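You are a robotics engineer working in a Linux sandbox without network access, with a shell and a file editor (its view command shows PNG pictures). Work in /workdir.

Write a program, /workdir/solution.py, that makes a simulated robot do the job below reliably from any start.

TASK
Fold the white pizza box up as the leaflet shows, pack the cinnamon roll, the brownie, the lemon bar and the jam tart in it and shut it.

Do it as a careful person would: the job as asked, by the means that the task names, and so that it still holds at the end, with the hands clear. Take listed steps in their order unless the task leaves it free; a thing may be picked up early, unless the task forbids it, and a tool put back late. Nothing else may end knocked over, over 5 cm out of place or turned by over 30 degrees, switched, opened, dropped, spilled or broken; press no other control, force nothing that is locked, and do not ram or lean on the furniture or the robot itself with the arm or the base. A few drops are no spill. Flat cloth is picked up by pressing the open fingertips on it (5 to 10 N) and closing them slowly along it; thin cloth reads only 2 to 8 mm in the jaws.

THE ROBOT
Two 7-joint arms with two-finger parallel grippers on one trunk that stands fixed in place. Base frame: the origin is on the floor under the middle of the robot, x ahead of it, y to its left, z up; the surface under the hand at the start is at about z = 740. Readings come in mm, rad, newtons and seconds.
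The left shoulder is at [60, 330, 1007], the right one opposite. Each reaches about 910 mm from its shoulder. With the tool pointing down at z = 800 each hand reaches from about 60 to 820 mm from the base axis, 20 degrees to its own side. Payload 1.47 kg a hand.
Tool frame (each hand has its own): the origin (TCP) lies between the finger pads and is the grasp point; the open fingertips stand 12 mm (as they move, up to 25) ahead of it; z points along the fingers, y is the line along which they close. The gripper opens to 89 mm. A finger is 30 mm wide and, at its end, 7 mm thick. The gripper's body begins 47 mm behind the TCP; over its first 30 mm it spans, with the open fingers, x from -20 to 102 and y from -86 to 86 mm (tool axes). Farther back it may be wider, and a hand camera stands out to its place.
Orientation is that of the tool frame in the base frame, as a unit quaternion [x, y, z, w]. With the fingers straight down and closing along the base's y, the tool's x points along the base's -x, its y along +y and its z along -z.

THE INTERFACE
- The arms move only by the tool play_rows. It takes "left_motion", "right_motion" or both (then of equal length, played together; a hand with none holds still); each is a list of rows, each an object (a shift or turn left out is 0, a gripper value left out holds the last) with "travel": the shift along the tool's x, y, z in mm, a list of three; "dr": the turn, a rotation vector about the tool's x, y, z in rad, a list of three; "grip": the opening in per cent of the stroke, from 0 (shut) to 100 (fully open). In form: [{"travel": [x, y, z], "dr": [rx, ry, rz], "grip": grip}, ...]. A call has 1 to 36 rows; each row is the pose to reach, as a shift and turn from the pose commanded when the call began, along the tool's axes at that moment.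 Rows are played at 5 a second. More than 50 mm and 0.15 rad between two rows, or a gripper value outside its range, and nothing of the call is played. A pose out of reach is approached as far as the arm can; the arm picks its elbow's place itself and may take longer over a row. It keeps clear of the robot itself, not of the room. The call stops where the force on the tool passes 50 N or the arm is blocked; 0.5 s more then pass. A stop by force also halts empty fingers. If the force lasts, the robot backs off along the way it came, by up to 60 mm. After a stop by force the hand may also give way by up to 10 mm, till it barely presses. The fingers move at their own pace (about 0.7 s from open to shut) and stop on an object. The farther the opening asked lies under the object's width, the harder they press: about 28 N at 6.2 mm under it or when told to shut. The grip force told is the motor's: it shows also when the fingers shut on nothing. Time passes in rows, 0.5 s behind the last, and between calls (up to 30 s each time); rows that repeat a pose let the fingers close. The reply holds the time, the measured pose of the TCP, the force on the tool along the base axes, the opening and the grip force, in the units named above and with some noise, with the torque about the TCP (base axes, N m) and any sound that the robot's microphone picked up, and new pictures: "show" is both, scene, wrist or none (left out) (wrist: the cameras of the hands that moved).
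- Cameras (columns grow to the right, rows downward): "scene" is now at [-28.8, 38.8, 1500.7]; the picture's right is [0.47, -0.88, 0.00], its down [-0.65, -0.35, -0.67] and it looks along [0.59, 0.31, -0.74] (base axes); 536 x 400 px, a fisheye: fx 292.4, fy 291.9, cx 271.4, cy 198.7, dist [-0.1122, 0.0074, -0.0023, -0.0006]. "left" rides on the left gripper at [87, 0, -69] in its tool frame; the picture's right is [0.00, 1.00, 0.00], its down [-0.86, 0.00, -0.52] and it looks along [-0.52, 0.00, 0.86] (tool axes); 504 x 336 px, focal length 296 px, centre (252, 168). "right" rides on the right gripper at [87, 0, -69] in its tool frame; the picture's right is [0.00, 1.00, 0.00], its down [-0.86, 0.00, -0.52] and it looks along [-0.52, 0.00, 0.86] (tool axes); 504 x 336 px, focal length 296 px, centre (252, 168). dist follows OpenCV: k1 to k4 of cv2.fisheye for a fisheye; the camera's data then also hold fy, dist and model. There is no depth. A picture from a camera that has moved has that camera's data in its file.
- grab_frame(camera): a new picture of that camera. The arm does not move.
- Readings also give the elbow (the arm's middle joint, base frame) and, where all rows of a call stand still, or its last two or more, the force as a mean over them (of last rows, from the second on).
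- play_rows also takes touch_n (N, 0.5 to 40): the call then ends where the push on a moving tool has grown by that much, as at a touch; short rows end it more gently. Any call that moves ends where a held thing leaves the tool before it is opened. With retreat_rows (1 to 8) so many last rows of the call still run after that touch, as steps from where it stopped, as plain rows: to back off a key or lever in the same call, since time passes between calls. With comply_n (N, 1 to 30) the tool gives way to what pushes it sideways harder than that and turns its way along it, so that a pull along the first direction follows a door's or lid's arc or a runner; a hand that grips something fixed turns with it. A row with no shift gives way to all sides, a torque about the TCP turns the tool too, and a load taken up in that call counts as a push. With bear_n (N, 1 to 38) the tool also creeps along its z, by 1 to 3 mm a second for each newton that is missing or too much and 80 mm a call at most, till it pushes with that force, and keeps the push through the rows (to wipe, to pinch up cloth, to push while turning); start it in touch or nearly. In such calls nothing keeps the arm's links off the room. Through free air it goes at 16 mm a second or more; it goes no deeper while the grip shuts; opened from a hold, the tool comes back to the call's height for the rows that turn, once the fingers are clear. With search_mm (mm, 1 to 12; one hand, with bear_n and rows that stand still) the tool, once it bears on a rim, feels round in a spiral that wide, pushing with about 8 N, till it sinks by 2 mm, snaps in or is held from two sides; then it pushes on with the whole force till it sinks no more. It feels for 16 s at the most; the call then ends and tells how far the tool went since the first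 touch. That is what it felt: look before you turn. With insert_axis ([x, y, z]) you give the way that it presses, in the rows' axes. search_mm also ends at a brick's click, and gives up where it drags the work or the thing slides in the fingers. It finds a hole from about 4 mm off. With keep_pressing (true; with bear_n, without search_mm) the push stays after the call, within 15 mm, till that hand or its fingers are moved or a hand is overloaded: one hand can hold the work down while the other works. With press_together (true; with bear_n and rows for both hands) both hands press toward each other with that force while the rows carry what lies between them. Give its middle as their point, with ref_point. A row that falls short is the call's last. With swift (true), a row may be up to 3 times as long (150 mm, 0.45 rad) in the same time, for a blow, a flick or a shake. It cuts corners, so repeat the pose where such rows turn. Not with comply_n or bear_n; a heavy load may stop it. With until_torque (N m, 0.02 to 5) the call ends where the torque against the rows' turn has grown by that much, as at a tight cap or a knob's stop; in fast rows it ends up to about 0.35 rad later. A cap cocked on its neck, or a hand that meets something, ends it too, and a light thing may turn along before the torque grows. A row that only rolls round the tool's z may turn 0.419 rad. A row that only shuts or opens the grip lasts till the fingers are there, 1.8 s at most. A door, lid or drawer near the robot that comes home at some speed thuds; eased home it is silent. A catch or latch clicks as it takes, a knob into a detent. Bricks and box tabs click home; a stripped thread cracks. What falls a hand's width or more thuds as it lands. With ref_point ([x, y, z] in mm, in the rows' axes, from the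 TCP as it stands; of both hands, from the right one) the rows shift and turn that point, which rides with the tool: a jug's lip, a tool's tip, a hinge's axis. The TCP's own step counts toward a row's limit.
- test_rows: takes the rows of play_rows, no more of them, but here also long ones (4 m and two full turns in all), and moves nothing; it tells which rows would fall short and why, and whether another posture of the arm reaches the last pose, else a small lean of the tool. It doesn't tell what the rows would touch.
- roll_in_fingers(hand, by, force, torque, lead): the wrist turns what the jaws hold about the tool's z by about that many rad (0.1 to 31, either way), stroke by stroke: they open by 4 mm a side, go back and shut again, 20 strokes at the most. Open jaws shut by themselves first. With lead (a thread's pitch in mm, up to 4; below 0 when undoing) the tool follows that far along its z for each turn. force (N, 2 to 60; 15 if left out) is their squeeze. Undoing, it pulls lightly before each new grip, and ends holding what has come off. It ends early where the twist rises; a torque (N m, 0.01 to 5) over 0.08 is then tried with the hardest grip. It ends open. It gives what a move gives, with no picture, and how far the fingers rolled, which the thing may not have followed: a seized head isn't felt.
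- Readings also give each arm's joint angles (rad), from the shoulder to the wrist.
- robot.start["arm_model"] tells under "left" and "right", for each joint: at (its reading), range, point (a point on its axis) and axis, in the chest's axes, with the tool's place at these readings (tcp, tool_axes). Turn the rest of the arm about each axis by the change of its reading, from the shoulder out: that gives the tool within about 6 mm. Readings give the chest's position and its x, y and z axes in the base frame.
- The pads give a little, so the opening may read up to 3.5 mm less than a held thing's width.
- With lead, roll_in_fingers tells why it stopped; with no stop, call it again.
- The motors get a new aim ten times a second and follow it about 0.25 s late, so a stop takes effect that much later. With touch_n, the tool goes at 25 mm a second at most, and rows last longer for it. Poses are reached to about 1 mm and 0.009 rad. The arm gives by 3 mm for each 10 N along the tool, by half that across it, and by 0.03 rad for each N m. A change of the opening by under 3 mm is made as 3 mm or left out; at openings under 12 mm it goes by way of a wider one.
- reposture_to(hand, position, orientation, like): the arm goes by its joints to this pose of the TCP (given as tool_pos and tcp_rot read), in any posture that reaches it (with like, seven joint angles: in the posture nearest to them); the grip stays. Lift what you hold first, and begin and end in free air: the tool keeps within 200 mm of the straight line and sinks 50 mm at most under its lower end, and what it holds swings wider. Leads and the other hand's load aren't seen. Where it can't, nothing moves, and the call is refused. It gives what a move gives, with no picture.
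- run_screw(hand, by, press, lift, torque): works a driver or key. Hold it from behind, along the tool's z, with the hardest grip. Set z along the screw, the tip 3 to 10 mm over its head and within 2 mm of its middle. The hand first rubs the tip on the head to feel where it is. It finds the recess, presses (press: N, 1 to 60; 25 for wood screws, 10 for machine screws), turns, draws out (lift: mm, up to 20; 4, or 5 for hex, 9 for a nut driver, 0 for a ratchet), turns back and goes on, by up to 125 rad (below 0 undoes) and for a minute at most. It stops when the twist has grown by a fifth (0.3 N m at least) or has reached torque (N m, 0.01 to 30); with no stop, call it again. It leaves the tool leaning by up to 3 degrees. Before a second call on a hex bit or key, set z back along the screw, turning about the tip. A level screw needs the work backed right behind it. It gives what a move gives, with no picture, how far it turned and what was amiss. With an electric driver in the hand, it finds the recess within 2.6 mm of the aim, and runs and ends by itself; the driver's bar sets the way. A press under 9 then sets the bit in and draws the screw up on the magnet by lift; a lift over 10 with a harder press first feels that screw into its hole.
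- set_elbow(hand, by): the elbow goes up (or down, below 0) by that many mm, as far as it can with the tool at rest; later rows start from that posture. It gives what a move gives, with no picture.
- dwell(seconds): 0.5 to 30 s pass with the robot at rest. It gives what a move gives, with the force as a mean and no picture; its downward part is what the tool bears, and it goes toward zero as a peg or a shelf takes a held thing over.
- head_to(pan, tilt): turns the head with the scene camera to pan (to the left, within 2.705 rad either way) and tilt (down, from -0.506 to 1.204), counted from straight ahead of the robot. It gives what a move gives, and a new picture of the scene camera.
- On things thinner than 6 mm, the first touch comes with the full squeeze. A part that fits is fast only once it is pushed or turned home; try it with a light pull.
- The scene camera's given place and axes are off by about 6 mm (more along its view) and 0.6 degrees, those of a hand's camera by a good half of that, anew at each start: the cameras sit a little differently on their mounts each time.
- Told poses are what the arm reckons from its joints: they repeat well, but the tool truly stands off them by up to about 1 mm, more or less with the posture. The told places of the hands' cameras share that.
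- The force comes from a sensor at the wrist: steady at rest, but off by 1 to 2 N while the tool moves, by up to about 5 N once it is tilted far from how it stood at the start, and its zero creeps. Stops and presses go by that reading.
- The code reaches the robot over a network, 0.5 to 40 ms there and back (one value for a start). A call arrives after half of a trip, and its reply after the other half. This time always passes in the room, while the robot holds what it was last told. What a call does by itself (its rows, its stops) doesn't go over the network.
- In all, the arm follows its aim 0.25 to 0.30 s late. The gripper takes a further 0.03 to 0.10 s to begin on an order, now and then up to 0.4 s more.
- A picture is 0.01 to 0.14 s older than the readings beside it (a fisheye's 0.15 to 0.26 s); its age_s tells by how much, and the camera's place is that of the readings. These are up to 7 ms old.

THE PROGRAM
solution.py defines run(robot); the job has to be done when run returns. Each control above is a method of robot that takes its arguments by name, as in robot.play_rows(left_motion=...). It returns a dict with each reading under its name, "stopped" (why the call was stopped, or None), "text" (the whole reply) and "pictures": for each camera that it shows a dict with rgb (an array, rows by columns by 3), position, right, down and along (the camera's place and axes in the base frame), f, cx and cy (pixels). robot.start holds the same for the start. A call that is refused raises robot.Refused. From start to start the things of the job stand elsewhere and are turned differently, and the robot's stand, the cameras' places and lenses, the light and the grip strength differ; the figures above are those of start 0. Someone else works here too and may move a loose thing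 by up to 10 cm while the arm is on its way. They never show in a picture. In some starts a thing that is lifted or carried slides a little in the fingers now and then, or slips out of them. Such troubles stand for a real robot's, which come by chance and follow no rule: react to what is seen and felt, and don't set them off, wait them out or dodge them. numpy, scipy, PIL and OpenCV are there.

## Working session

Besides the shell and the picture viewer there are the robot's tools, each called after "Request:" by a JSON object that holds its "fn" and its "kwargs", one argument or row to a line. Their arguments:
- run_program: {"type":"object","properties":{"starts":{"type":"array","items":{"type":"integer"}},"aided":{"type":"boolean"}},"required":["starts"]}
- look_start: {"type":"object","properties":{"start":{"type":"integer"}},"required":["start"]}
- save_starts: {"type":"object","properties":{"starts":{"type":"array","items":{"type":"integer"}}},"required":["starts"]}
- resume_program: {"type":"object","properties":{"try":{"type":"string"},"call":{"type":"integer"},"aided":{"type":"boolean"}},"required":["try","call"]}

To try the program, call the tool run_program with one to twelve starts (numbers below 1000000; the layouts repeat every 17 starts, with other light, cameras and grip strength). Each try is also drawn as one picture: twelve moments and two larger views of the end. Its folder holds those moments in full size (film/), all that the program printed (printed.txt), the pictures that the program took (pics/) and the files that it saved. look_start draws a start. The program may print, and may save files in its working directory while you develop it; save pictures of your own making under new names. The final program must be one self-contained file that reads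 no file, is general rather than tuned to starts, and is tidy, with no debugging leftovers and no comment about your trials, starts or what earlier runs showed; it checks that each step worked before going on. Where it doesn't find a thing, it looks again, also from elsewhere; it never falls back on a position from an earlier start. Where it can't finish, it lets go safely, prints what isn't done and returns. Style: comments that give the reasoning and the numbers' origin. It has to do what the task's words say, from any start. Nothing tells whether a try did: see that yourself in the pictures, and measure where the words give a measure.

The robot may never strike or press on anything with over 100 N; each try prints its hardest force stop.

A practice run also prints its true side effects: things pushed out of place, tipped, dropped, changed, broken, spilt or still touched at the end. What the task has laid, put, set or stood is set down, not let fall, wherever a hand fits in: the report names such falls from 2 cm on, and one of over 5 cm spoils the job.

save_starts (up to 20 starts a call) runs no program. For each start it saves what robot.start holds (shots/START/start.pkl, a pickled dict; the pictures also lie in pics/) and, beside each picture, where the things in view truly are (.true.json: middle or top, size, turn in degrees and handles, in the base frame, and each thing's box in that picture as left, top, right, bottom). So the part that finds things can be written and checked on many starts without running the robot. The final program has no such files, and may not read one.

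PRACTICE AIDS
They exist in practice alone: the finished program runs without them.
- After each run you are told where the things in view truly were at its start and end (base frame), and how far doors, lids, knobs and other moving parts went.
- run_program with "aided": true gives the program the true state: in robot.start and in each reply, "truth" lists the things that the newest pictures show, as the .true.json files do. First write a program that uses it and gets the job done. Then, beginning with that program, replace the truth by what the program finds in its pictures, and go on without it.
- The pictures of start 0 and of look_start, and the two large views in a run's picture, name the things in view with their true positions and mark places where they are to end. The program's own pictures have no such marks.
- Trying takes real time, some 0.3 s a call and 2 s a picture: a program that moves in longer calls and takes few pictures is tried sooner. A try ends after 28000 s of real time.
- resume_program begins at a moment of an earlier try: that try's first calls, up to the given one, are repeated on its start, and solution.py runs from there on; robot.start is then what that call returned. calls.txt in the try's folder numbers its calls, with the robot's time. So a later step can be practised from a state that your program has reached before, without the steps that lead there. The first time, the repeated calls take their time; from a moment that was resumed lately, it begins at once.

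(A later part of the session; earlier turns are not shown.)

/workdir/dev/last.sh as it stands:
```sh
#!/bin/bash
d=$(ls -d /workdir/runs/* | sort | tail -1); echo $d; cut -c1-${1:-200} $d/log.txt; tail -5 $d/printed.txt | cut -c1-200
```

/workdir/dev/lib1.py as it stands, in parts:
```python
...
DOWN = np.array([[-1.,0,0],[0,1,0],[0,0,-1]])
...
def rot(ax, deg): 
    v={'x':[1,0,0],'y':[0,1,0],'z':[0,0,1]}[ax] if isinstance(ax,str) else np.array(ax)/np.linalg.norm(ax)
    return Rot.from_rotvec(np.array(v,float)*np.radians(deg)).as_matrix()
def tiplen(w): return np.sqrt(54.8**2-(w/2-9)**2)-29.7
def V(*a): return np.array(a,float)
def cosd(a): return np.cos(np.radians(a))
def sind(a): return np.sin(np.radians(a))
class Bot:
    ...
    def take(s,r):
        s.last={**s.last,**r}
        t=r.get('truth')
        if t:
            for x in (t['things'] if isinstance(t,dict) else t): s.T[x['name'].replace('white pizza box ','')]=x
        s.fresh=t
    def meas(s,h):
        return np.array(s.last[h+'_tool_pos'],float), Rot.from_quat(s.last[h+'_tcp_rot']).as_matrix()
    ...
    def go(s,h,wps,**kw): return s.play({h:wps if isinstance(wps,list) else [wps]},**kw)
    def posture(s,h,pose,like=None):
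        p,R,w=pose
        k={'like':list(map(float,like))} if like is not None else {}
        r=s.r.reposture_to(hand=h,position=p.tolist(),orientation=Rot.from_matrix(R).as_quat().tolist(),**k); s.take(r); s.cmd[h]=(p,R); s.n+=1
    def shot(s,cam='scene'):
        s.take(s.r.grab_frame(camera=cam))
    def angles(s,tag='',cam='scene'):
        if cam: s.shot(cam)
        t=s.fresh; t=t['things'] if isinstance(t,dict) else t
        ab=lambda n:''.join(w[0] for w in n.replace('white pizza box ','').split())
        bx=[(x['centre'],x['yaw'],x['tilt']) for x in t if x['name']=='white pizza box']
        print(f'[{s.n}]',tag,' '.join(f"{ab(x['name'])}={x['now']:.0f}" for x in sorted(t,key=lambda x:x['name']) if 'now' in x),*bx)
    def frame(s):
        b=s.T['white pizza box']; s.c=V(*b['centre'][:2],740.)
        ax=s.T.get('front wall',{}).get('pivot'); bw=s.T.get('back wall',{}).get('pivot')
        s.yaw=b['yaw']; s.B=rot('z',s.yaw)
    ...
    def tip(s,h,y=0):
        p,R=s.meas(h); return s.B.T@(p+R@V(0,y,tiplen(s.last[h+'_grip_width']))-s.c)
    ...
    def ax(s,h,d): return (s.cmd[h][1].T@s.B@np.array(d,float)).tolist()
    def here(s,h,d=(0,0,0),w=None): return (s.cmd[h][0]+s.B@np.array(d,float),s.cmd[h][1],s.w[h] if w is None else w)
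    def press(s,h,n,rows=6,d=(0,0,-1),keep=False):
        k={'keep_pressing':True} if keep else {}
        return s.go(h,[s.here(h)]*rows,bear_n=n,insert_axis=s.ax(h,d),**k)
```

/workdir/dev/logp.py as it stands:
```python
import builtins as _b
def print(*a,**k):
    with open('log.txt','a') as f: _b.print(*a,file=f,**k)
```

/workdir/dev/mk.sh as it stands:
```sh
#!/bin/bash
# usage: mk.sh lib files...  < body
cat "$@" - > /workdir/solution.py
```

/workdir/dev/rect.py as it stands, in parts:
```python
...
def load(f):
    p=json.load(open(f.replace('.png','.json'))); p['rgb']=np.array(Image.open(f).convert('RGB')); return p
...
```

View /workdir/dev/a.png

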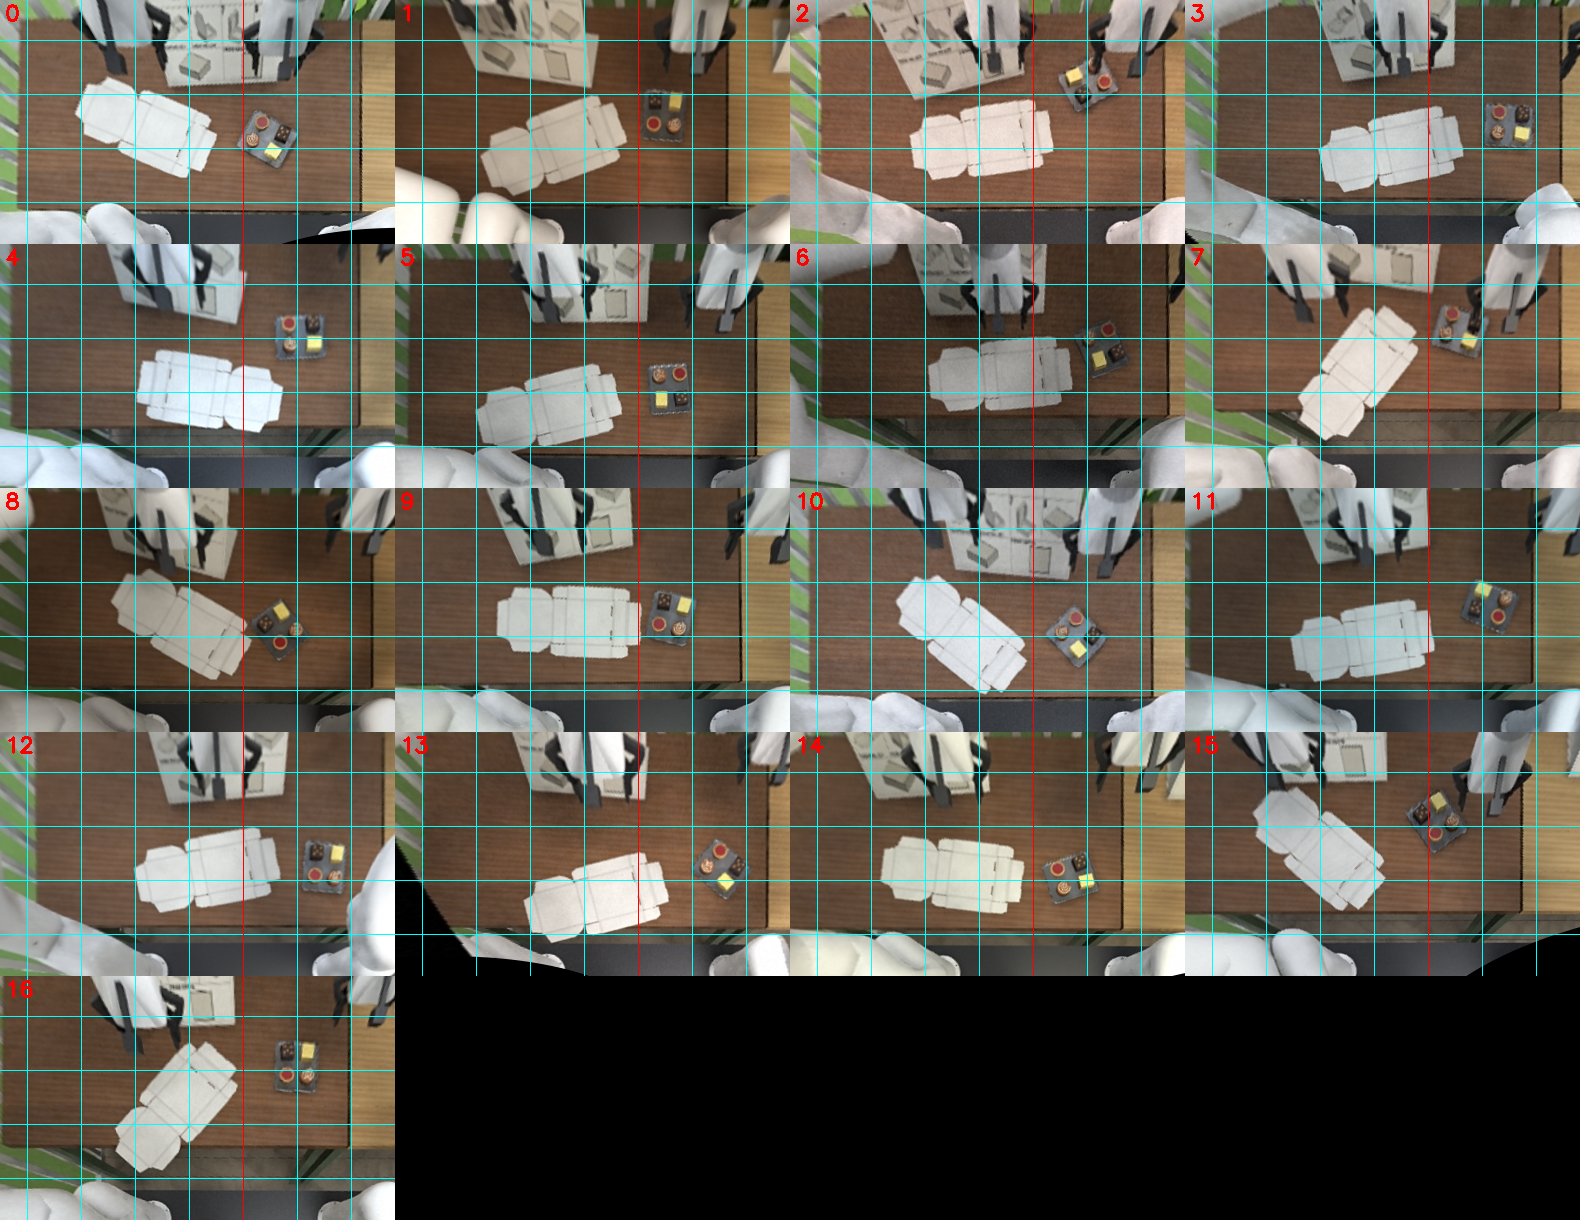

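```bash
cd /workdir; cat > dev/kin.py <<'E'
def axrot(a,t):
    K=np.array([[0,-a[2],a[1]],[a[2],0,-a[0]],[-a[1],a[0],0]])
    return np.eye(3)+np.sin(t)*K+(1-np.cos(t))*K@K
class Arm:
    def __init__(s,start,h):
        m=start['arm_model'][h]; A=np.array(start['chest axes']).T; c=np.array(start['chest position'])
        s.h=h; s.q0=np.array(m['at']); s.lim=np.array(m['range'])
        s.pt=np.array(m['point'])@A.T+c; s.axs=np.array(m['axis'])@A.T; s.axs/=np.linalg.norm(s.axs,axis=1)[:,None]
        s.p=A@m['tcp']+c; s.R=Rot.from_matrix(A@np.array(m['tool_axes']).T).as_matrix()
    def fk(s,q):
        R=np.eye(3); t=np.zeros(3); P=[]; A=[]
        for i in range(7):
            P.append(R@s.pt[i]+t); A.append(R@s.axs[i])
            Ri=axrot(s.axs[i],q[i]-s.q0[i]); t=t+R@(s.pt[i]-Ri@s.pt[i]); R=R@Ri
        return R@s.p+t,R@s.R,np.array(P),np.array(A)
    def ik(s,p,R,q,pull=None,n=60):
        q=np.array(q,float)
        for it in range(n):
            pp,RR,P,A=s.fk(q)
            e=np.r_[(p-pp)/300,Rot.from_matrix(R@RR.T).as_rotvec()]
            J=np.vstack([np.cross(A,pp-P).T/300,A.T])
            Ji=J.T@np.linalg.inv(J@J.T+1e-4*np.eye(6))
            d=Ji@e
            if pull is not None and it<n-10: d+=0.4*(np.eye(7)-Ji@J)@(pull(q))
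            elif np.abs(e).max()<1e-4: break
            q+=d*min(1,0.4/max(1e-9,np.abs(d).max()))
        return q,np.abs(e).max()*300
    def solve(s,p,R,j3=-0.3):
        """posture with joint 3 held near j3"""
        sg=1 if s.h=='right' else -1
        az=np.arctan2(p[1]-s.pt[0][1],p[0]-s.pt[0][0])*sg
        best=None
        for j7 in (-2,0,2):
            q,e=s.ik(p,R,[az-j3,0.3,j3,1.5,0,1.2,j7],lambda q:np.array([0,0,j3-q[2],0,0,0,0])*2,40)
            q[6]=(q[6]+np.pi)%(2*np.pi)-np.pi
            m=min((q-s.lim[:,0]).min(),(s.lim[:,1]-q).min())
            c=(e>0.5)*10+(m<0.1)*5+abs(q[4])
            if best is None or c<best[0]-.01: best=(c,q,e,m)
            if c<1.5: break
        return best[1:]
    def balls(s,q,w=0):
        p,R,P,A=s.fk(q); out=[]
        def cap(a,b,r):
            n=int(np.linalg.norm(b-a)/20)+2
            for t in np.linspace(0,1,n): out.append(np.r_[a+(b-a)*t,r])
        f=P[4]+A[4]*((P[3]-P[4])@A[4]); d=(P[4]-f)/np.linalg.norm(P[4]-f)
        cap(P[1],P[2],65); cap(P[3]-A[3]*55,P[3]+A[3]*55,60); cap(P[3],f+d*80,60); cap(f+d*80,P[4],50)
        cap(P[5]-A[5]*35,P[5]+A[5]*35,48); z=R[:,2]
        cap(P[6]-z*105,P[6],45)
        T=lambda *a:p+R@np.array(a,float)
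        for y in (-22,0,22): cap(T(0,y,-135),T(0,y,-75),35)
        cap(T(-40,0,-110),T(-40,0,-90),22); cap(T(35,0,-120),T(87,0,-82),10); cap(T(87,0,-82),T(87,0,-82),22)
        for sy in (-1,1):
            cap(T(0,sy*(w/2+4),tiplen(w)-12),T(0,sy*(w/2+8),tiplen(w)-45),15); cap(T(0,sy*(w/2+8),tiplen(w)-45),T(0,sy*(w*.4+40),tiplen(w)-70),14)
        return np.array(out)
def gap(a,b):
    d=np.linalg.norm(a[:,None,:3]-b[None,:,:3],axis=2)-a[:,None,3]-b[None,:,3]
    i,j=np.unravel_index(d.argmin(),d.shape); return d[i,j],a[i,:3],b[j,:3]
E
cat >> dev/lib1.py <<'E'
    def arms(s):
        if not hasattr(s,'_a'): s._a={h:Arm(s.r.start,h) for h in (L,Rt)}
        return s._a
    def q(s,h): return np.array(s.last[h+'_joint angles'])
    def clear(s,tag=''):
        A=s.arms(); g=gap(*[A[h].balls(s.q(h),s.w[h]) for h in (L,Rt)]); print('    gap',tag,round(g[0]),g[1],s.q(L),s.q(Rt))
    def goto(s,h,pose,j3=-0.3):
        q,e,m=s.arms()[h].solve(pose[0],pose[1],j3)
        if e>1 or m<0.1: print('   !! ik',h,q,e,m)
        s.posture(h,pose,q)
E
cat > dev/off.py <<'E'
import pickle,sys
exec(open('/workdir/dev/lib1.py').read()); exec(open('/workdir/dev/kin.py').read())
class FR: start=pickle.load(open('/workdir/shots/2/start.pkl','rb'))
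b=Bot(FR); A=b.arms(); P=b.P
def setf(x,y,yaw): b.c=V(x,y,740); b.yaw=yaw; b.B=rot('z',yaw)
def pair(pl,pr,jl=-.3,jr=-.3,v=True):
    ql,el,ml=A[L].solve(pl[0],pl[1],jl); qr,er,mr=A[Rt].solve(pr[0],pr[1],jr)
    g=gap(A[L].balls(ql,pl[2]),A[Rt].balls(qr,pr[2]))
    if v: print('gap %.0f'%g[0],g[1].round(),'L',ql,'%.1f %.2f'%(el,ml),'R',qr,'%.1f %.2f'%(er,mr))
    return g[0],min(ml,mr),max(el,er)
E
cat > dev/t1.py <<'E'
exec(open('/workdir/dev/off.py').read())
print(A[Rt].fk([1.292,1.398,-1.299,1.063,1.283,1.422,1.703])[0],'570.6 120.6 767.7')
for c in ((435,121,8),(435,150,0),(470,200,0)):
  setf(*c); print(c)
  for jl in (-.8,-.3,.3):
    pair(P(-40,10,4,180,0,(-20,20)),P(130,-10,0,-270,50,(6,0),y=-25),jl)
  pair(P(-40,10,4,180,0,(-20,20)),P(45,-10,30,-270,50,(20,0),y=-25))
  pair(P(-40,10,4,180,0,(-20,20)),P(130,-10,0,-90,50,(6,0),y=25))
  pair(P(-130,10,0,270,50,(-6,0),y=-25),P(40,-10,4,-180,0,(20,-20)))
  pair(P(40,10,4,180,0,(20,20)),P(-130,-10,0,-270,50,(-6,0),y=25))
E
python3 dev/t1.py
```

```text
[571.1 120.6 767.8] 570.6 120.6 767.7
(435, 121, 8)
gap 51 [434. 172. 867.] L [ 2.4 -1.7 -1.6  2.7  1.  -1.5 -1.1] 0.0 0.15 R [ 0.9  1.  -0.3  1.1  0.3  1.2  2. ] 0.0 1.04
gap 51 [434. 172. 867.] L [ 0.7  0.2 -0.3  2.9 -0.4 -0.5  0.9] 0.0 0.26 R [ 0.9  1.  -0.3  1.1  0.3  1.2  2. ] 0.0 1.04
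gap 51 [434. 172. 867.] L [ 0.2  0.2  0.3  2.9 -0.1 -0.4  0.7] 0.0 0.24 R [ 0.9  1.  -0.3  1.1  0.3  1.2  2. ] 0.0 1.04
gap 11 [434. 172. 867.] L [ 0.7  0.2 -0.3  2.9 -0.4 -0.5  0.9] 0.0 0.26 R [ 0.9  0.9 -0.3  1.2  0.4  1.4  2. ] 0.0 1.05
gap 51 [434. 172. 867.] L [ 0.7  0.2 -0.3  2.9 -0.4 -0.5  0.9] 0.0 0.26 R [ 0.9  1.  -0.3  1.1  0.3  1.2 -1.1] 0.0 1.04
gap 82 [381. 124. 819.] L [ 1.   0.  -0.3  2.8 -0.2  0.3  2.6] 0.0 0.40 R [ 0.9  0.9 -0.3  1.4  0.8  1.2  0.1] 0.0 1.19
gap 82 [468. 177. 858.] L [ 0.5  0.5 -0.3  2.1  0.7  1.  -0.2] 0.0 1.08 R [ 1.3  0.4 -0.3  2.2  0.1  0.5  2.4] 0.0 0.63
(435, 150, 0)
gap 51 [441. 201. 867.] L [ 2.2 -1.2 -1.6  2.7  1.2 -1.  -1.1] 0.0 0.41 R [ 0.9  1.1 -0.3  1.   0.4  1.2  2.2] 0.0 0.89
gap 51 [441. 201. 867.] L [ 2.2 -1.6 -1.6  2.7  1.1 -1.3 -1.3] 0.0 0.32 R [ 0.9  1.1 -0.3  1.   0.4  1.2  2.2] 0.0 0.89
gap 51 [441. 201. 867.] L [ 0.2  0.1  0.3  2.6  2.2  0.1 -1.7] 0.0 0.53 R [ 0.9  1.1 -0.3  1.   0.4  1.2  2.2] 0.0 0.89
gap 11 [441. 201. 867.] L [ 2.2 -1.6 -1.6  2.7  1.1 -1.3 -1.3] 0.0 0.32 R [ 0.9  0.9 -0.3  1.1  0.5  1.4  2.1] 0.0 0.90
gap 51 [441. 201. 867.] L [ 2.2 -1.6 -1.6  2.7  1.1 -1.3 -1.3] 0.0 0.32 R [ 0.9  1.1 -0.3  1.   0.4  1.2 -1. ] 0.0 1.00
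gap 82 [382. 160. 819.] L [ 0.8 -0.1 -0.3  2.9 -0.3  0.3  2.4] 0.0 0.30 R [ 0.9  0.9 -0.3  1.4  0.8  1.1  0.2] 0.0 1.20
gap 82 [476. 201. 858.] L [ 0.5  0.5 -0.3  2.   0.6  1.  -0.3] 0.0 1.13 R [ 1.4  0.5 -0.3  2.   0.1  0.6  2.6] 0.0 0.46
(470, 200, 0)
gap 50 [476. 251. 867.] L [ 2.  -1.3 -1.6  2.6  1.3 -1.  -1.5] 0.0 0.52 R [ 0.8  1.5 -0.2  0.2  0.2  1.5  2.3] 23.3 0.29
gap 50 [476. 251. 867.] L [ 2.  -1.7 -1.6  2.6  1.2 -1.3 -1.6] 0.0 0.35 R [ 0.8  1.5 -0.2  0.2  0.2  1.5  2.3] 23.3 0.29
gap 50 [476. 251. 867.] L [ 0.1  0.1  0.3  2.6  1.9  0.2 -1.5] 0.0 0.52 R [ 0.8  1.5 -0.2  0.2  0.2  1.5  2.3] 23.3 0.29
gap 13 [476. 251. 867.] L [ 2.  -1.7 -1.6  2.6  1.2 -1.3 -1.6] 0.0 0.35 R [0.7 1.3 0.2 0.4 0.  1.6 2.4] 23.5 0.47
gap 46 [476. 251. 867.] L [ 2.  -1.7 -1.6  2.6  1.2 -1.3 -1.6] 0.0 0.35 R [ 0.8  1.5 -0.1  0.1  0.2  1.6 -0.8] 20.1 0.14
gap 82 [417. 210. 819.] L [ 0.7 -0.  -0.3  2.8 -0.2  0.2  2.1] 0.0 0.31 R [ 0.8  1.1 -0.3  1.   0.8  1.2  0.3] 0.0 0.96
gap 76 [ 449.  275. 1114.] L [ 0.4  0.6 -0.3  1.9  0.6  1.1 -0.3] 0.0 1.26 R [ 1.3  0.7 -0.3  1.7  0.1  0.7  2.6] 0.0 0.49
```

```bash
cd /workdir; cat > dev/t1.py <<'E'
exec(open('/workdir/dev/off.py').read())
for c in ((435,121,8),(470,200,0)):
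  setf(*c); print(c)
  pair(P(130,10,0,270,50,(6,0),y=25),P(-40,-10,4,-180,0,(-20,-20)))
  pair(P(45,10,30,270,50,(20,0),y=25),P(-40,-10,4,-180,0,(-20,-20)))
E
python3 dev/t1.py; dev/mk.sh dev/logp.py dev/lib1.py dev/kin.py <<'E'
def run(robot):
    b=Bot(robot); b.frame(); P=b.P
    F,Hh=L,Rt
    Q=lambda u,z,a=6:P(u,10,z,270,50,(a,0),y=25)
    H=lambda z:P(-40,-10,z,-180,0,(-20,-20))
    b.go(F,P(0,200,220,0,50)); b.goto(F,P(30,150,200,270,50))
    b.go(Hh,P(-40,-200,200,0)); b.goto(Hh,P(-40,-100,150,-180,0,(-20,-20)))
    b.go(Hh,[H(60),H(12)])
    b.press(Hh,22,12,keep=True); b.st(Hh)
    st=lambda t:print('   ',t,b.tip(F,25),b.F(F))
    b.go(F,[Q(136,100),Q(136,5)]); b.clear()
    b.press(F,2,8); st('bear')
    b.go(F,b.here(F,(-15,0,0)),touch_n=4,step=1.5); st('edge')
    b.press(F,12,4,(-1,0,0)); st('push')
    for i in range(6):
        b.go(F,b.here(F,(0,0,5)),step=1.7,bear_n=12,insert_axis=b.ax(F,(-1,0,0))); st('up')
    b.angles('lifted')
    b.go(F,b.here(F,(15,0,0))); b.angles('released')
    b.go(F,Q(138,4,20))
    for th in (40,60,90,110,130):
        r=40
        a=[Q(81.5+r*cosd(t)+1*sind(t),max(4,r*sind(t)-7*max(0,cosd(t))),20) for t in np.arange(0,th+1,10)]
        b.go(F,a,step=5); st(th); b.angles(th)
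        b.go(F,a[::-1]+[Q(138,4,20)],step=10); b.angles('released')
    robot.dwell(seconds=10); b.angles('later')
    b.shot(F)
E
```

```text
(435, 121, 8)
gap 51 [528. 144. 862.] L [ 0.6  0.5 -0.3  2.   0.3  0.8  1.9] 0.0 1.19 R [ 0.9  0.5 -0.1  2.4 -0.3 -0.2  1.1] 0.0 0.80
gap 11 [468. 136. 878.] L [ 0.7  0.4 -0.3  2.   0.3  1.1  1.9] 0.0 1.15 R [ 0.9  0.5 -0.1  2.4 -0.3 -0.2  1.1] 0.0 0.80
(470, 200, 0)
gap 51 [565. 210. 857.] L [ 0.5  0.6 -0.3  1.9  0.3  0.8  1.6] 0.0 1.29 R [ 1.4  0.7 -0.3  2.   0.7  0.1  0.5] 0.0 1.18
gap 11 [504. 210. 878.] L [ 0.5  0.5 -0.3  1.9  0.2  1.1  1.6] 0.0 1.23 R [ 1.4  0.7 -0.3  2.   0.7  0.1  0.5] 0.0 1.18
```

Request:
{"fn": "run_program", "kwargs": {
  "starts": [2],
  "aided": true
}}

```text
start 2: the program ran to its end; ended at 82 s after 43 calls; force stops 0; side effects: bakebox is still touched; picture: runs/009_start2/film.png
truly, at the start (base frame, mm): white pizza box middle [435.0, 121.0, 741.0], turned 8.0 degrees; cinnamon roll middle [687.0, -223.0, 758.0], turned -152.0 degrees; white pizza box inside top [434.0, 122.0, 743.0], turned 8.0 degrees; brownie middle [582.0, -182.0, 755.0], turned -147.0 degrees; lemon bar middle [646.0, -148.0, 755.0], turned -156.0 degrees; jam tart middle [623.0, -257.0, 754.0], turned -152.0 degrees; white pizza box front wall middle [450.0, 12.0, 741.0], turned to -0.0 degrees (shut 90.0, open 0.0); white pizza box right side middle [539.0, 135.0, 741.0], turned to 0.0 degrees (shut 90.0, open 0.0); white pizza box wall top middle [453.0, -15.0, 741.0], turned to -0.0 degrees (shut 90.0, open 0.0); white pizza box right front ear middle [554.0, 24.0, 741.0], turned to -0.0 degrees (shut 90.0, open 0.0); white pizza box left side middle [330.0, 106.0, 741.0], turned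 to 0.0 degrees (shut 90.0, open 0.0); white pizza box inner wall middle [457.0, -41.0, 741.0], turned to 0.0 degrees (shut 90.0, open 0.0); white pizza box left front ear middle [346.0, -5.0, 741.0], turned to -0.0 degrees (shut 90.0, open 0.0); white pizza box back wall middle [420.0, 230.0, 741.0], turned to -0.0 degrees (shut 90.0, open 0.0); white pizza box right back ear middle [524.0, 244.0, 741.0], turned to 0.0 degrees (shut 90.0, open 0.0); white pizza box left back ear middle [316.0, 215.0, 741.0], turned to 0.0 degrees (shut 90.0, open 0.0)
truly, at the end (base frame, mm): white pizza box middle [435.0, 125.0, 741.0], turned 8.0 degrees; white pizza box inside top [435.0, 127.0, 743.0], turned 8.0 degrees; lemon bar middle [646.0, -148.0, 755.0], turned -156.0 degrees; white pizza box right side middle [527.0, 139.0, 762.0], turned to 61.6 degrees (shut 90.0, open 0.0); white pizza box left side middle [331.0, 110.0, 742.0], turned to 1.4 degrees (shut 90.0, open 0.0); white pizza box front wall middle [452.0, 16.0, 742.0], turned to 0.2 degrees (shut 90.0, open 0.0); white pizza box right back ear middle [511.0, 247.0, 762.0], turned to 0.0 degrees (shut 90.0, open 0.0); white pizza box left front ear middle [348.0, -1.0, 742.0], turned to 0.0 degrees (shut 90.0, open 0.0); white pizza box right front ear middle [543.0, 28.0, 762.0], turned to -0.0 degrees (shut 90.0, open 0.0); white pizza box wall top middle [455.0, -10.0, 742.0], turned to -0.0 degrees (shut 90.0, open 0.0); white pizza box back wall middle [419.0, 234.0, 741.0], turned to 0.0 degrees (shut 90.0, open 0.0); white pizza box left back ear middle [315.0, 218.0, 742.0], turned to 0.0 degrees (shut 90.0, open 0.0); white pizza box inner wall middle [459.0, -37.0, 742.0], turned to -0.0 degrees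 (shut 90.0, open 0.0); leaflet middle [720.0, 259.0, 873.0], turned -77.0 degrees; white pizza box right lid wing middle [497.0, 355.0, 742.0], turned to 0.0 degrees (shut 90.0, open 0.0); white pizza box lid middle [404.0, 338.0, 742.0], turned to -0.0 degrees (shut 90.0, open 0.0)
truly, parts that move: white pizza box front wall turns from 90 (shut) to 0 (open) degrees: -0 at the start, -0 to 0.2 on the way, 0.2 at the end; white pizza box right side turns from 90 (shut) to 0 (open) degrees: 0 at the start, 0 to 125.9 on the way, 61.6 at the end; white pizza box wall top turns from 90 (shut) to 0 (open) degrees: -0 at the start, -0 to -0 on the way, -0 at the end; white pizza box right front ear turns from 90 (shut) to 0 (open) degrees: -0 at the start, -0 to -0 on the way, -0 at the end; white pizza box left side turns from 90 (shut) to 0 (open) degrees: 0 at the start, 0 to 1.5 on the way, 1.4 at the end; white pizza box inner wall turns from 90 (shut) to 0 (open) degrees: 0 at the start, 0 to 0 on the way, -0 at the end; white pizza box left front ear turns from 90 (shut) to 0 (open) degrees: -0 at the start, -0 to -0 on the way, 0 at the end; white pizza box back wall turns from 90 (shut) to 0 (open) degrees: -0 at the start, -0 to 0.5 on the way, 0 at the end
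```

```bash
cd /workdir; dev/last.sh
```

```text
/workdir/runs/009_start2
     r tip [-39.   -8.4   9.5] F [-6.1 -6.7 22.4] w 0.0
    gap  55 [533.7 146.5 866.4] [ 0.5  0.5 -0.2  1.9  0.2  0.8  1.9] [ 0.9  0.4  0.1  2.3  0.5 -0.2  0.3]
    bear [135.9   9.9   0.4] [-0.   0.5  3. ]
    edge [128.9  10.2   0.7] [ 1.9 -0.1  1.8]
    push [127.4  11.    1.8] [11.6 -0.1 -0.5]
    up [127.2  11.2   6.2] [10.8  0.4 -1.3]
    up [126.3  11.5  10.4] [11.   0.7 -2.2]
    up [124.4  12.2  15.5] [10.1  1.3 -2.2]
    up [122.6  12.3  20.2] [ 9.2  1.2 -1.7]
    up [114.4   9.3  23.2] [ 0.5  0.5 -0.1]
    up [100.2   9.9  29.5] [ 0.   0.2 -0.5]
[16] lifted bw=0 fw=0 iw=-0 lbe=0 lfe=0 ls=0 rbe=0 rfe=0 rs=8 wt=-0 ([435.0, 124.0, 741.0], 8.0, 0)
[17] released bw=0 fw=0 iw=-0 lbe=0 lfe=0 ls=0 rbe=0 rfe=0 rs=8 wt=-0 ([435.0, 124.0, 741.0], 8.0, 0)
    40 [119.5  10.5  23.2] [ 9.8 -0.8 -0.5]
[19] 40 bw=0 fw=0 iw=-0 lbe=0 lfe=0 ls=0 rbe=0 rfe=0 rs=33 wt=-0 ([435.0, 124.0, 741.0], 8.0, 0)
[20] released bw=0 fw=0 iw=-0 lbe=0 lfe=0 ls=0 rbe=0 rfe=0 rs=11 wt=-0 ([435.0, 124.0, 741.0], 8.0, 0)
    60 [107.9  10.2  33.6] [ 7.1 -0.6  1.2]
[21] 60 bw=0 fw=0 iw=-0 lbe=0 lfe=0 ls=0 rbe=0 rfe=0 rs=54 wt=-0 ([435.0, 124.0, 741.0], 8.0, 0)
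[22] released bw=0 fw=0 iw=-0 lbe=0 lfe=0 ls=0 rbe=0 rfe=0 rs=24 wt=-0 ([435.0, 124.0, 741.0], 8.0, 0)
    90 [84.4 10.5 39.8] [ 4.8 -0.4 -3.4]
[23] 90 bw=0 fw=0 iw=-0 lbe=0 lfe=0 ls=2 rbe=0 rfe=0 rs=84 wt=-0 ([435.0, 125.0, 744.0], 9.0, 2)
[24] released bw=0 fw=0 iw=-0 lbe=0 lfe=0 ls=1 rbe=0 rfe=0 rs=41 wt=-0 ([435.0, 125.0, 741.0], 9.0, 0)
    110 [70.8 10.6 38.1] [ 4.8  0.4 -1.5]
[25] 110 bw=0 fw=0 iw=-0 lbe=0 lfe=0 ls=1 rbe=0 rfe=0 rs=107 wt=-0 ([435.0, 125.0, 741.0], 9.0, 0)
[26] released bw=0 fw=0 iw=-0 lbe=0 lfe=0 ls=1 rbe=0 rfe=0 rs=53 wt=-0 ([435.0, 125.0, 741.0], 9.0, 0)
    130 [59.4 10.5 33.3] [3.6 0.8 1.5]
[27] 130 bw=0 fw=0 iw=-0 lbe=0 lfe=0 ls=1 rbe=0 rfe=0 rs=126 wt=-0 ([435.0, 125.0, 741.0], 9.0, 0)
[28] released bw=0 fw=0 iw=-0 lbe=0 lfe=0 ls=1 rbe=0 rfe=0 rs=62 wt=-0 ([435.0, 125.0, 741.0], 9.0, 0)
[28] later bw=0 fw=0 iw=-0 lbe=0 lfe=0 ls=1 rbe=0 rfe=-0 rs=62 wt=-0 ([435.0, 125.0, 741.0], 8.0, 0)
```

```bash
cd /workdir; dev/mk.sh dev/logp.py dev/lib1.py dev/kin.py <<'E'
def run(robot):
    b=Bot(robot); b.shot(); b.frame(); P=b.P
    F,Hh=L,Rt
    Q=lambda u,z,a=10:P(u,10,z,270,0,(a,0))
    b.go(F,Q(140,30)); 
    a=[Q(120,30),Q(85,34),Q(65,28)]
    b.go(F,a,step=6); b.st(F); b.angles('held'); 
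    for i in range(2):
        robot.dwell(seconds=10); b.take(robot.dwell(seconds=.5)); b.st(F)
    b.go(F,a[::-1]+[Q(140,30)],step=10); b.angles('released')
    a+=[Q(55,18)]
    b.go(F,a,step=6); b.st(F); b.angles('held'); b.clear()
    b.go(F,a[::-1]+[Q(140,30)],step=10); b.angles('released')
    for n in (6,15):
        b.go(F,a+[Q(52,12)],step=6); b.press(F,n,8); b.st(F); b.angles('pressed')
        b.go(F,a[::-1]+[Q(140,30)],step=10); b.angles('released')
    b.go(F,Q(140,120))
    b.go(Hh,b.here(Hh,(0,0,80))); b.angles('free'); b.shot(F)
E
```

```text
(no output)
```

Request:
{"fn": "resume_program", "kwargs": {
  "try": "runs/009_start2",
  "call": 43,
  "aided": true
}}

```text
start 2: the program ran to its end; ended at 142 s after 28 calls; force stops 0; side effects: none; picture: runs/010_start2/film.png
truly, at the start (base frame, mm): white pizza box middle [435.0, 121.0, 741.0], turned 8.0 degrees; cinnamon roll middle [687.0, -223.0, 758.0], turned -152.0 degrees; white pizza box inside top [434.0, 122.0, 743.0], turned 8.0 degrees; brownie middle [582.0, -182.0, 755.0], turned -147.0 degrees; lemon bar middle [646.0, -148.0, 755.0], turned -156.0 degrees; jam tart middle [623.0, -257.0, 754.0], turned -152.0 degrees; white pizza box front wall middle [450.0, 12.0, 741.0], turned to -0.0 degrees (shut 90.0, open 0.0); white pizza box right side middle [539.0, 135.0, 741.0], turned to 0.0 degrees (shut 90.0, open 0.0); white pizza box wall top middle [453.0, -15.0, 741.0], turned to -0.0 degrees (shut 90.0, open 0.0); white pizza box right front ear middle [554.0, 24.0, 741.0], turned to -0.0 degrees (shut 90.0, open 0.0); white pizza box left side middle [330.0, 106.0, 741.0], turned to 0.0 degrees (shut 90.0, open 0.0); white pizza box inner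 wall middle [457.0, -41.0, 741.0], turned to 0.0 degrees (shut 90.0, open 0.0); white pizza box left front ear middle [346.0, -5.0, 741.0], turned to -0.0 degrees (shut 90.0, open 0.0); white pizza box back wall middle [420.0, 230.0, 741.0], turned to -0.0 degrees (shut 90.0, open 0.0); white pizza box right back ear middle [524.0, 244.0, 741.0], turned to 0.0 degrees (shut 90.0, open 0.0); white pizza box left back ear middle [316.0, 215.0, 741.0], turned to 0.0 degrees (shut 90.0, open 0.0)
truly, at the end (base frame, mm): white pizza box middle [435.0, 123.0, 742.0], turned 8.0 degrees; cinnamon roll middle [687.0, -223.0, 758.0], turned -152.0 degrees; white pizza box inside top [435.0, 125.0, 743.0], turned 8.0 degrees; lemon bar middle [646.0, -148.0, 755.0], turned -156.0 degrees; white pizza box left side middle [331.0, 108.0, 742.0], turned to 1.3 degrees (shut 90.0, open 0.0); white pizza box right side middle [515.0, 135.0, 765.0], turned to 90.7 degrees (shut 90.0, open 0.0); white pizza box front wall middle [451.0, 14.0, 742.0], turned to 0.1 degrees (shut 90.0, open 0.0); white pizza box left front ear middle [347.0, -3.0, 742.0], turned to 0.0 degrees (shut 90.0, open 0.0); white pizza box right back ear middle [516.0, 241.0, 765.0], turned to -35.9 degrees (shut 90.0, open 0.0); white pizza box wall top middle [455.0, -13.0, 742.0], turned to -0.0 degrees (shut 90.0, open 0.0); white pizza box right front ear middle [548.0, 32.0, 765.0], turned to -35.9 degrees (shut 90.0, open 0.0); white pizza box back wall middle [419.0, 232.0, 742.0], turned to 0.0 degrees (shut 90.0, open 0.0); white pizza box left back ear middle [315.0, 216.0, 742.0], turned to 0.0 degrees (shut 90.0, open 0.0); white pizza box inner wall middle [459.0, -39.0, 742.0], turned to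 -0.0 degrees (shut 90.0, open 0.0); leaflet middle [720.0, 259.0, 873.0], turned -77.0 degrees; white pizza box right lid wing middle [498.0, 353.0, 742.0], turned to 0.0 degrees (shut 90.0, open 0.0)
truly, parts that move: white pizza box front wall turns from 90 (shut) to 0 (open) degrees: -0 at the start, -0 to 0.2 on the way, 0.1 at the end; white pizza box right side turns from 90 (shut) to 0 (open) degrees: 0 at the start, 0 to 159.9 on the way, 90.7 at the end; white pizza box wall top turns from 90 (shut) to 0 (open) degrees: -0 at the start, -0 to -0 on the way, -0 at the end; white pizza box right front ear turns from 90 (shut) to 0 (open) degrees: -0 at the start, -74.7 to -0 on the way, -35.9 at the end; white pizza box left side turns from 90 (shut) to 0 (open) degrees: 0 at the start, 0 to 1.5 on the way, 1.3 at the end; white pizza box inner wall turns from 90 (shut) to 0 (open) degrees: 0 at the start, 0 to 0 on the way, -0 at the end; white pizza box left front ear turns from 90 (shut) to 0 (open) degrees: -0 at the start, -0 to -0 on the way, 0 at the end; white pizza box back wall turns from 90 (shut) to 0 (open) degrees: -0 at the start, -0 to 0.5 on the way, 0 at the end
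```

```bash
cd /workdir; dev/last.sh
```

```text
/workdir/runs/010_start2
     l tip [66.9  8.9 30.7] F [ 2.1 -0.4  3.4] w 0.0
[2] held bw=0 fw=0 iw=-0 lbe=0 lfe=0 ls=1 rbe=0 rfe=-0 rs=126 wt=-0 ([436.0, 125.0, 741.0], 8.0, 0)
     l tip [66.6  9.1 30.3] F [ 1.8 -0.3  3. ] w 0.0
     l tip [66.6  9.2 30.2] F [ 1.9 -0.4  2.9] w 0.0
[3] released bw=0 fw=0 iw=-0 lbe=0 lfe=0 ls=1 rbe=0 rfe=0 rs=75 wt=-0 ([436.0, 126.0, 741.0], 8.0, 0)
     l tip [61.8  9.3 23.8] F [7.6 0.8 6.7] w 0.0
[4] held bw=0 fw=0 iw=-0 lbe=0 lfe=0 ls=1 rbe=-6 rfe=-7 rs=138 wt=-0 ([436.0, 126.0, 741.0], 8.0, 0)
    gap  22 [488.9 142.8 865.5] [ 0.6  0.4 -0.2  2.1  0.2  0.8  1.9] [ 0.8  0.5  0.2  2.3  0.5 -0.2  0.3]
[5] released bw=0 fw=0 iw=-0 lbe=0 lfe=0 ls=1 rbe=-1 rfe=-1 rs=78 wt=-0 ([436.0, 126.0, 741.0], 8.0, 0)
     l tip [59.3  9.6 21.5] F [8.3 1.7 6.5] w 0.0
[7] pressed bw=0 fw=0 iw=-0 lbe=0 lfe=0 ls=1 rbe=-22 rfe=-22 rs=144 wt=-0 ([436.0, 126.0, 741.0], 8.0, 0)
[8] released bw=0 fw=0 iw=-0 lbe=0 lfe=0 ls=1 rbe=-8 rfe=-8 rs=84 wt=-0 ([436.0, 126.0, 741.0], 8.0, 0)
     l tip [54.4  9.8 13.1] F [ 9.3  2.1 13.7] w 0.0
[10] pressed bw=0 fw=0 iw=-0 lbe=0 lfe=0 ls=1 rbe=-75 rfe=-75 rs=160 wt=-0 ([436.0, 126.0, 741.0], 8.0, 0)
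[11] released bw=0 fw=0 iw=-0 lbe=0 lfe=0 ls=1 rbe=-36 rfe=-36 rs=91 wt=-0 ([436.0, 126.0, 741.0], 8.0, 0)
[13] free bw=0 fw=0 iw=-0 lbe=0 lfe=0 ls=1 rbe=-36 rfe=-36 rs=91 wt=-0 ([435.0, 123.0, 742.0], 8.0, 0)
```

```bash
cd /workdir; dev/mk.sh dev/logp.py dev/lib1.py dev/kin.py <<'E'
import time
def run(robot):
    b=Bot(robot); b.shot(); b.frame(); P=b.P
    F,Hh=L,Rt
    Q=lambda u,z,a=10:P(u,10,z,270,0,(a,0))
    b.go(F,Q(140,30)); 
    a=[Q(120,30),Q(85,34),Q(65,28)]
    for T in (3,6,30,90):
        t0=time.time()
        b.go(F,a,step=10); b.st(F); t1=time.time()
        for i in range(0,T,30): robot.dwell(seconds=min(30,T-i))
        t2=time.time()
        b.go(F,a[::-1],step=15); b.angles(f'released after {T}'); print(t1-t0,t2-t1,time.time()-t2)
    robot.dwell(seconds=30); b.angles('later')
    b.go(F,[Q(120,80),Q(70,80),Q(70,35),Q(120,25)],step=10); b.st(F); b.angles('unfolded')
    b.go(F,[Q(70,35)],step=10); b.angles('released')
E
```

```text
(no output)
```

Request:
{"fn": "resume_program", "kwargs": {
  "try": "runs/009_start2",
  "call": 43,
  "aided": true
}}

```text
start 2: the program ran to its end; ended at 271 s after 26 calls; force stops 0; side effects: bakebox is still touched; picture: runs/011_start2/film.png
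truly, at the start (base frame, mm): white pizza box middle [435.0, 121.0, 741.0], turned 8.0 degrees; cinnamon roll middle [687.0, -223.0, 758.0], turned -152.0 degrees; white pizza box inside top [434.0, 122.0, 743.0], turned 8.0 degrees; brownie middle [582.0, -182.0, 755.0], turned -147.0 degrees; lemon bar middle [646.0, -148.0, 755.0], turned -156.0 degrees; jam tart middle [623.0, -257.0, 754.0], turned -152.0 degrees; white pizza box front wall middle [450.0, 12.0, 741.0], turned to -0.0 degrees (shut 90.0, open 0.0); white pizza box right side middle [539.0, 135.0, 741.0], turned to 0.0 degrees (shut 90.0, open 0.0); white pizza box wall top middle [453.0, -15.0, 741.0], turned to -0.0 degrees (shut 90.0, open 0.0); white pizza box right front ear middle [554.0, 24.0, 741.0], turned to -0.0 degrees (shut 90.0, open 0.0); white pizza box left side middle [330.0, 106.0, 741.0], turned to 0.0 degrees (shut 90.0, open 0.0); white pizza box inner wall middle [457.0, -41.0, 741.0], turned to 0.0 degrees (shut 90.0, open 0.0); white pizza box left front ear middle [346.0, -5.0, 741.0], turned to -0.0 degrees (shut 90.0, open 0.0); white pizza box back wall middle [420.0, 230.0, 741.0], turned to -0.0 degrees (shut 90.0, open 0.0); white pizza box right back ear middle [524.0, 244.0, 741.0], turned to 0.0 degrees (shut 90.0, open 0.0); white pizza box left back ear middle [316.0, 215.0, 741.0], turned to 0.0 degrees (shut 90.0, open 0.0)
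truly, at the end (base frame, mm): white pizza box middle [437.0, 126.0, 741.0], turned 8.0 degrees; white pizza box inside top [436.0, 128.0, 743.0], turned 8.0 degrees; lemon bar middle [646.0, -148.0, 755.0], turned -156.0 degrees; white pizza box right side middle [532.0, 140.0, 760.0], turned to 52.0 degrees (shut 90.0, open 0.0); white pizza box left side middle [333.0, 111.0, 742.0], turned to 1.3 degrees (shut 90.0, open 0.0); white pizza box front wall middle [453.0, 17.0, 742.0], turned to 0.1 degrees (shut 90.0, open 0.0); white pizza box right back ear middle [516.0, 249.0, 760.0], turned to 0.0 degrees (shut 90.0, open 0.0); white pizza box left front ear middle [349.0, 0.0, 742.0], turned to -0.0 degrees (shut 90.0, open 0.0); white pizza box right front ear middle [548.0, 29.0, 760.0], turned to 0.0 degrees (shut 90.0, open 0.0); white pizza box wall top middle [456.0, -10.0, 742.0], turned to -0.0 degrees (shut 90.0, open 0.0); white pizza box back wall middle [421.0, 235.0, 741.0], turned to 0.0 degrees (shut 90.0, open 0.0); white pizza box left back ear middle [317.0, 220.0, 742.0], turned to 0.0 degrees (shut 90.0, open 0.0); white pizza box inner wall middle [460.0, -36.0, 742.0], turned to -0.0 degrees (shut 90.0, open 0.0); white pizza box right lid wing middle [499.0, 356.0, 742.0], turned to 0.0 degrees (shut 90.0, open 0.0); white pizza box lid middle [406.0, 339.0, 742.0], turned to -0.0 degrees (shut 90.0, open 0.0); leaflet middle [720.0, 259.0, 873.0], turned -77.0 degrees
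truly, parts that move: white pizza box front wall turns from 90 (shut) to 0 (open) degrees: -0 at the start, -0 to 0.2 on the way, 0.1 at the end; white pizza box right side turns from 90 (shut) to 0 (open) degrees: 0 at the start, 0 to 127.9 on the way, 52 at the end; white pizza box wall top turns from 90 (shut) to 0 (open) degrees: -0 at the start, -0 to -0 on the way, -0 at the end; white pizza box right front ear turns from 90 (shut) to 0 (open) degrees: -0 at the start, -0 to -0 on the way, 0 at the end; white pizza box left side turns from 90 (shut) to 0 (open) degrees: 0 at the start, 0 to 1.4 on the way, 1.3 at the end; white pizza box inner wall turns from 90 (shut) to 0 (open) degrees: 0 at the start, 0 to 0 on the way, -0 at the end; white pizza box left front ear turns from 90 (shut) to 0 (open) degrees: -0 at the start, -0 to -0 on the way, -0 at the end; white pizza box back wall turns from 90 (shut) to 0 (open) degrees: -0 at the start, -0 to -0 on the way, 0 at the end
```

```bash
cd /workdir; dev/last.sh
```

```text
/workdir/runs/011_start2
     l tip [67.1  8.8 30.3] F [1.3 0.3 4.3] w 0.0
[3] released after 3 bw=0 fw=0 iw=-0 lbe=0 lfe=0 ls=1 l=-0 rbe=0 rfe=-0 rlw=0 rs=72 wt=-0 ([436.0, 125.0, 741.0], 8.0, 0)
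3.32100772857666 4.563352346420288 4.463049411773682
     l tip [67.1  9.5 28.9] F [4.2 0.2 0.2] w 0.0
[5] released after 6 bw=0 fw=0 iw=-0 lbe=0 lfe=0 ls=1 l=-0 rbe=0 rfe=-0 rlw=0 rs=75 wt=-0 ([436.0, 126.0, 741.0], 8.0, 0)
3.5209362506866455 9.360605239868164 3.552239179611206
     l tip [67.2  8.9 29. ] F [ 3.8 -0.1  0.1] w 0.0
[7] released after 30 bw=0 fw=0 iw=-0 lbe=0 lfe=0 ls=1 l=-0 rbe=0 rfe=0 rlw=0 rs=76 wt=-0 ([436.0, 126.0, 741.0], 8.0, 0)
3.234262466430664 48.39537739753723 3.7303853034973145
     l tip [66.8  9.4 28.9] F [4.1 0.  0.2] w 0.0
[9] released after 90 bw=0 fw=0 iw=-0 lbe=0 lfe=-0 ls=1 l=-0 rbe=0 rfe=0 rlw=0 rs=76 wt=-0 ([436.0, 126.0, 741.0], 8.0, 0)
3.7199878692626953 132.0321524143219 3.9939608573913574
[9] later bw=0 fw=0 iw=-0 lbe=0 lfe=-0 ls=1 l=-0 rbe=0 rfe=0 rlw=0 rs=76 wt=-0 ([437.0, 126.0, 741.0], 8.0, 0)
     l tip [121.2   9.2  25.5] F [-0.1 -0.1  1.2] w 0.0
[10] unfolded bw=0 fw=0 iw=-0 lbe=0 lfe=-0 ls=1 l=-0 rbe=0 rfe=0 rlw=0 rs=29 wt=-0 ([437.0, 126.0, 741.0], 8.0, 0)
[11] released bw=0 fw=0 iw=-0 lbe=0 lfe=-0 ls=1 l=-0 rbe=0 rfe=0 rlw=0 rs=52 wt=-0 ([437.0, 126.0, 741.0], 8.0, 0)
```

```bash
cd /workdir; cat >> dev/lib1.py <<'E'
    def hold(s,h,pose,n=20):
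        """pose(z): touch down, then lean on the arm's own give"""
        s.go(h,[pose(60),pose(9)]); f0=s.F(h)
        s.go(h,pose(-3),touch_n=2.5,step=2); t=s.tip(h)
        p,R=s.cmd[h]; d=R@(V(.15,.15,.3)*(R.T@V(0,0,-n)))
        s.go(h,[(p+d,R,s.w[h])]*3,step=3); print('    hold',h[0],t,'->',s.tip(h),s.F(h)-f0)
E
dev/mk.sh dev/logp.py dev/lib1.py dev/kin.py <<'E'
def run(robot):
    b=Bot(robot); b.frame(); P=b.P
    F,Hh=Rt,L
    b.go(F,P(-100,-200,200,0)); b.goto(F,P(-130,-60,120,0))
    # finger profile against the table's front edge
    def at(x,z,psi):
        R=rot('z',psi)@DOWN; return (V(x,20,740+z+tiplen(0)),R,0)
    for psi in (-90,):
        b.goto(F,at(200,60,psi))
        x=135
        for d in (3,8,15,25,35):
            b.go(F,[at(x,60 if d==3 else -d+5,psi),at(x,-d,psi)]); b.go(F,at(185,-d,psi),touch_n=2,step=3); print(psi,d,b.meas(F)[0],b.last[F+'_force'])
            x=b.meas(F)[0][0]-14
        b.go(F,[at(x,-35,psi),at(x,80,psi)])
    b.goto(F,P(-150,0,120,0))
    b.go(Hh,P(45,150,220,0,50)); b.goto(Hh,P(45,0,150,180,50,(8,0)))
    b.hold(Hh,lambda z:P(45,0,z,180,50,(8,0)))
    Q=lambda u,z,a=0:P(-u,0,z,0,0,(-a,0),x=-15)
    st=lambda t:print('   ',t,b.tip(F)+V(15,0,0),b.F(F))
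    b.go(F,[Q(136,100),Q(136,5)]); b.clear()
    b.press(F,2,6); st('bear')
    b.go(F,b.here(F,(15,0,0)),touch_n=4,step=1.5); st('edge')
    b.press(F,10,3,(1,0,0)); st('push')
    for i in range(4):
        b.go(F,b.here(F,(0,0,4)),step=1.7,bear_n=10,insert_axis=b.ax(F,(1,0,0))); st('up')
    b.angles('lifted'); b.shot(F)
    b.go(F,b.here(F,(-15,0,0))); b.angles('released'); b.st(Hh)
E
```

```text
(no output)
```

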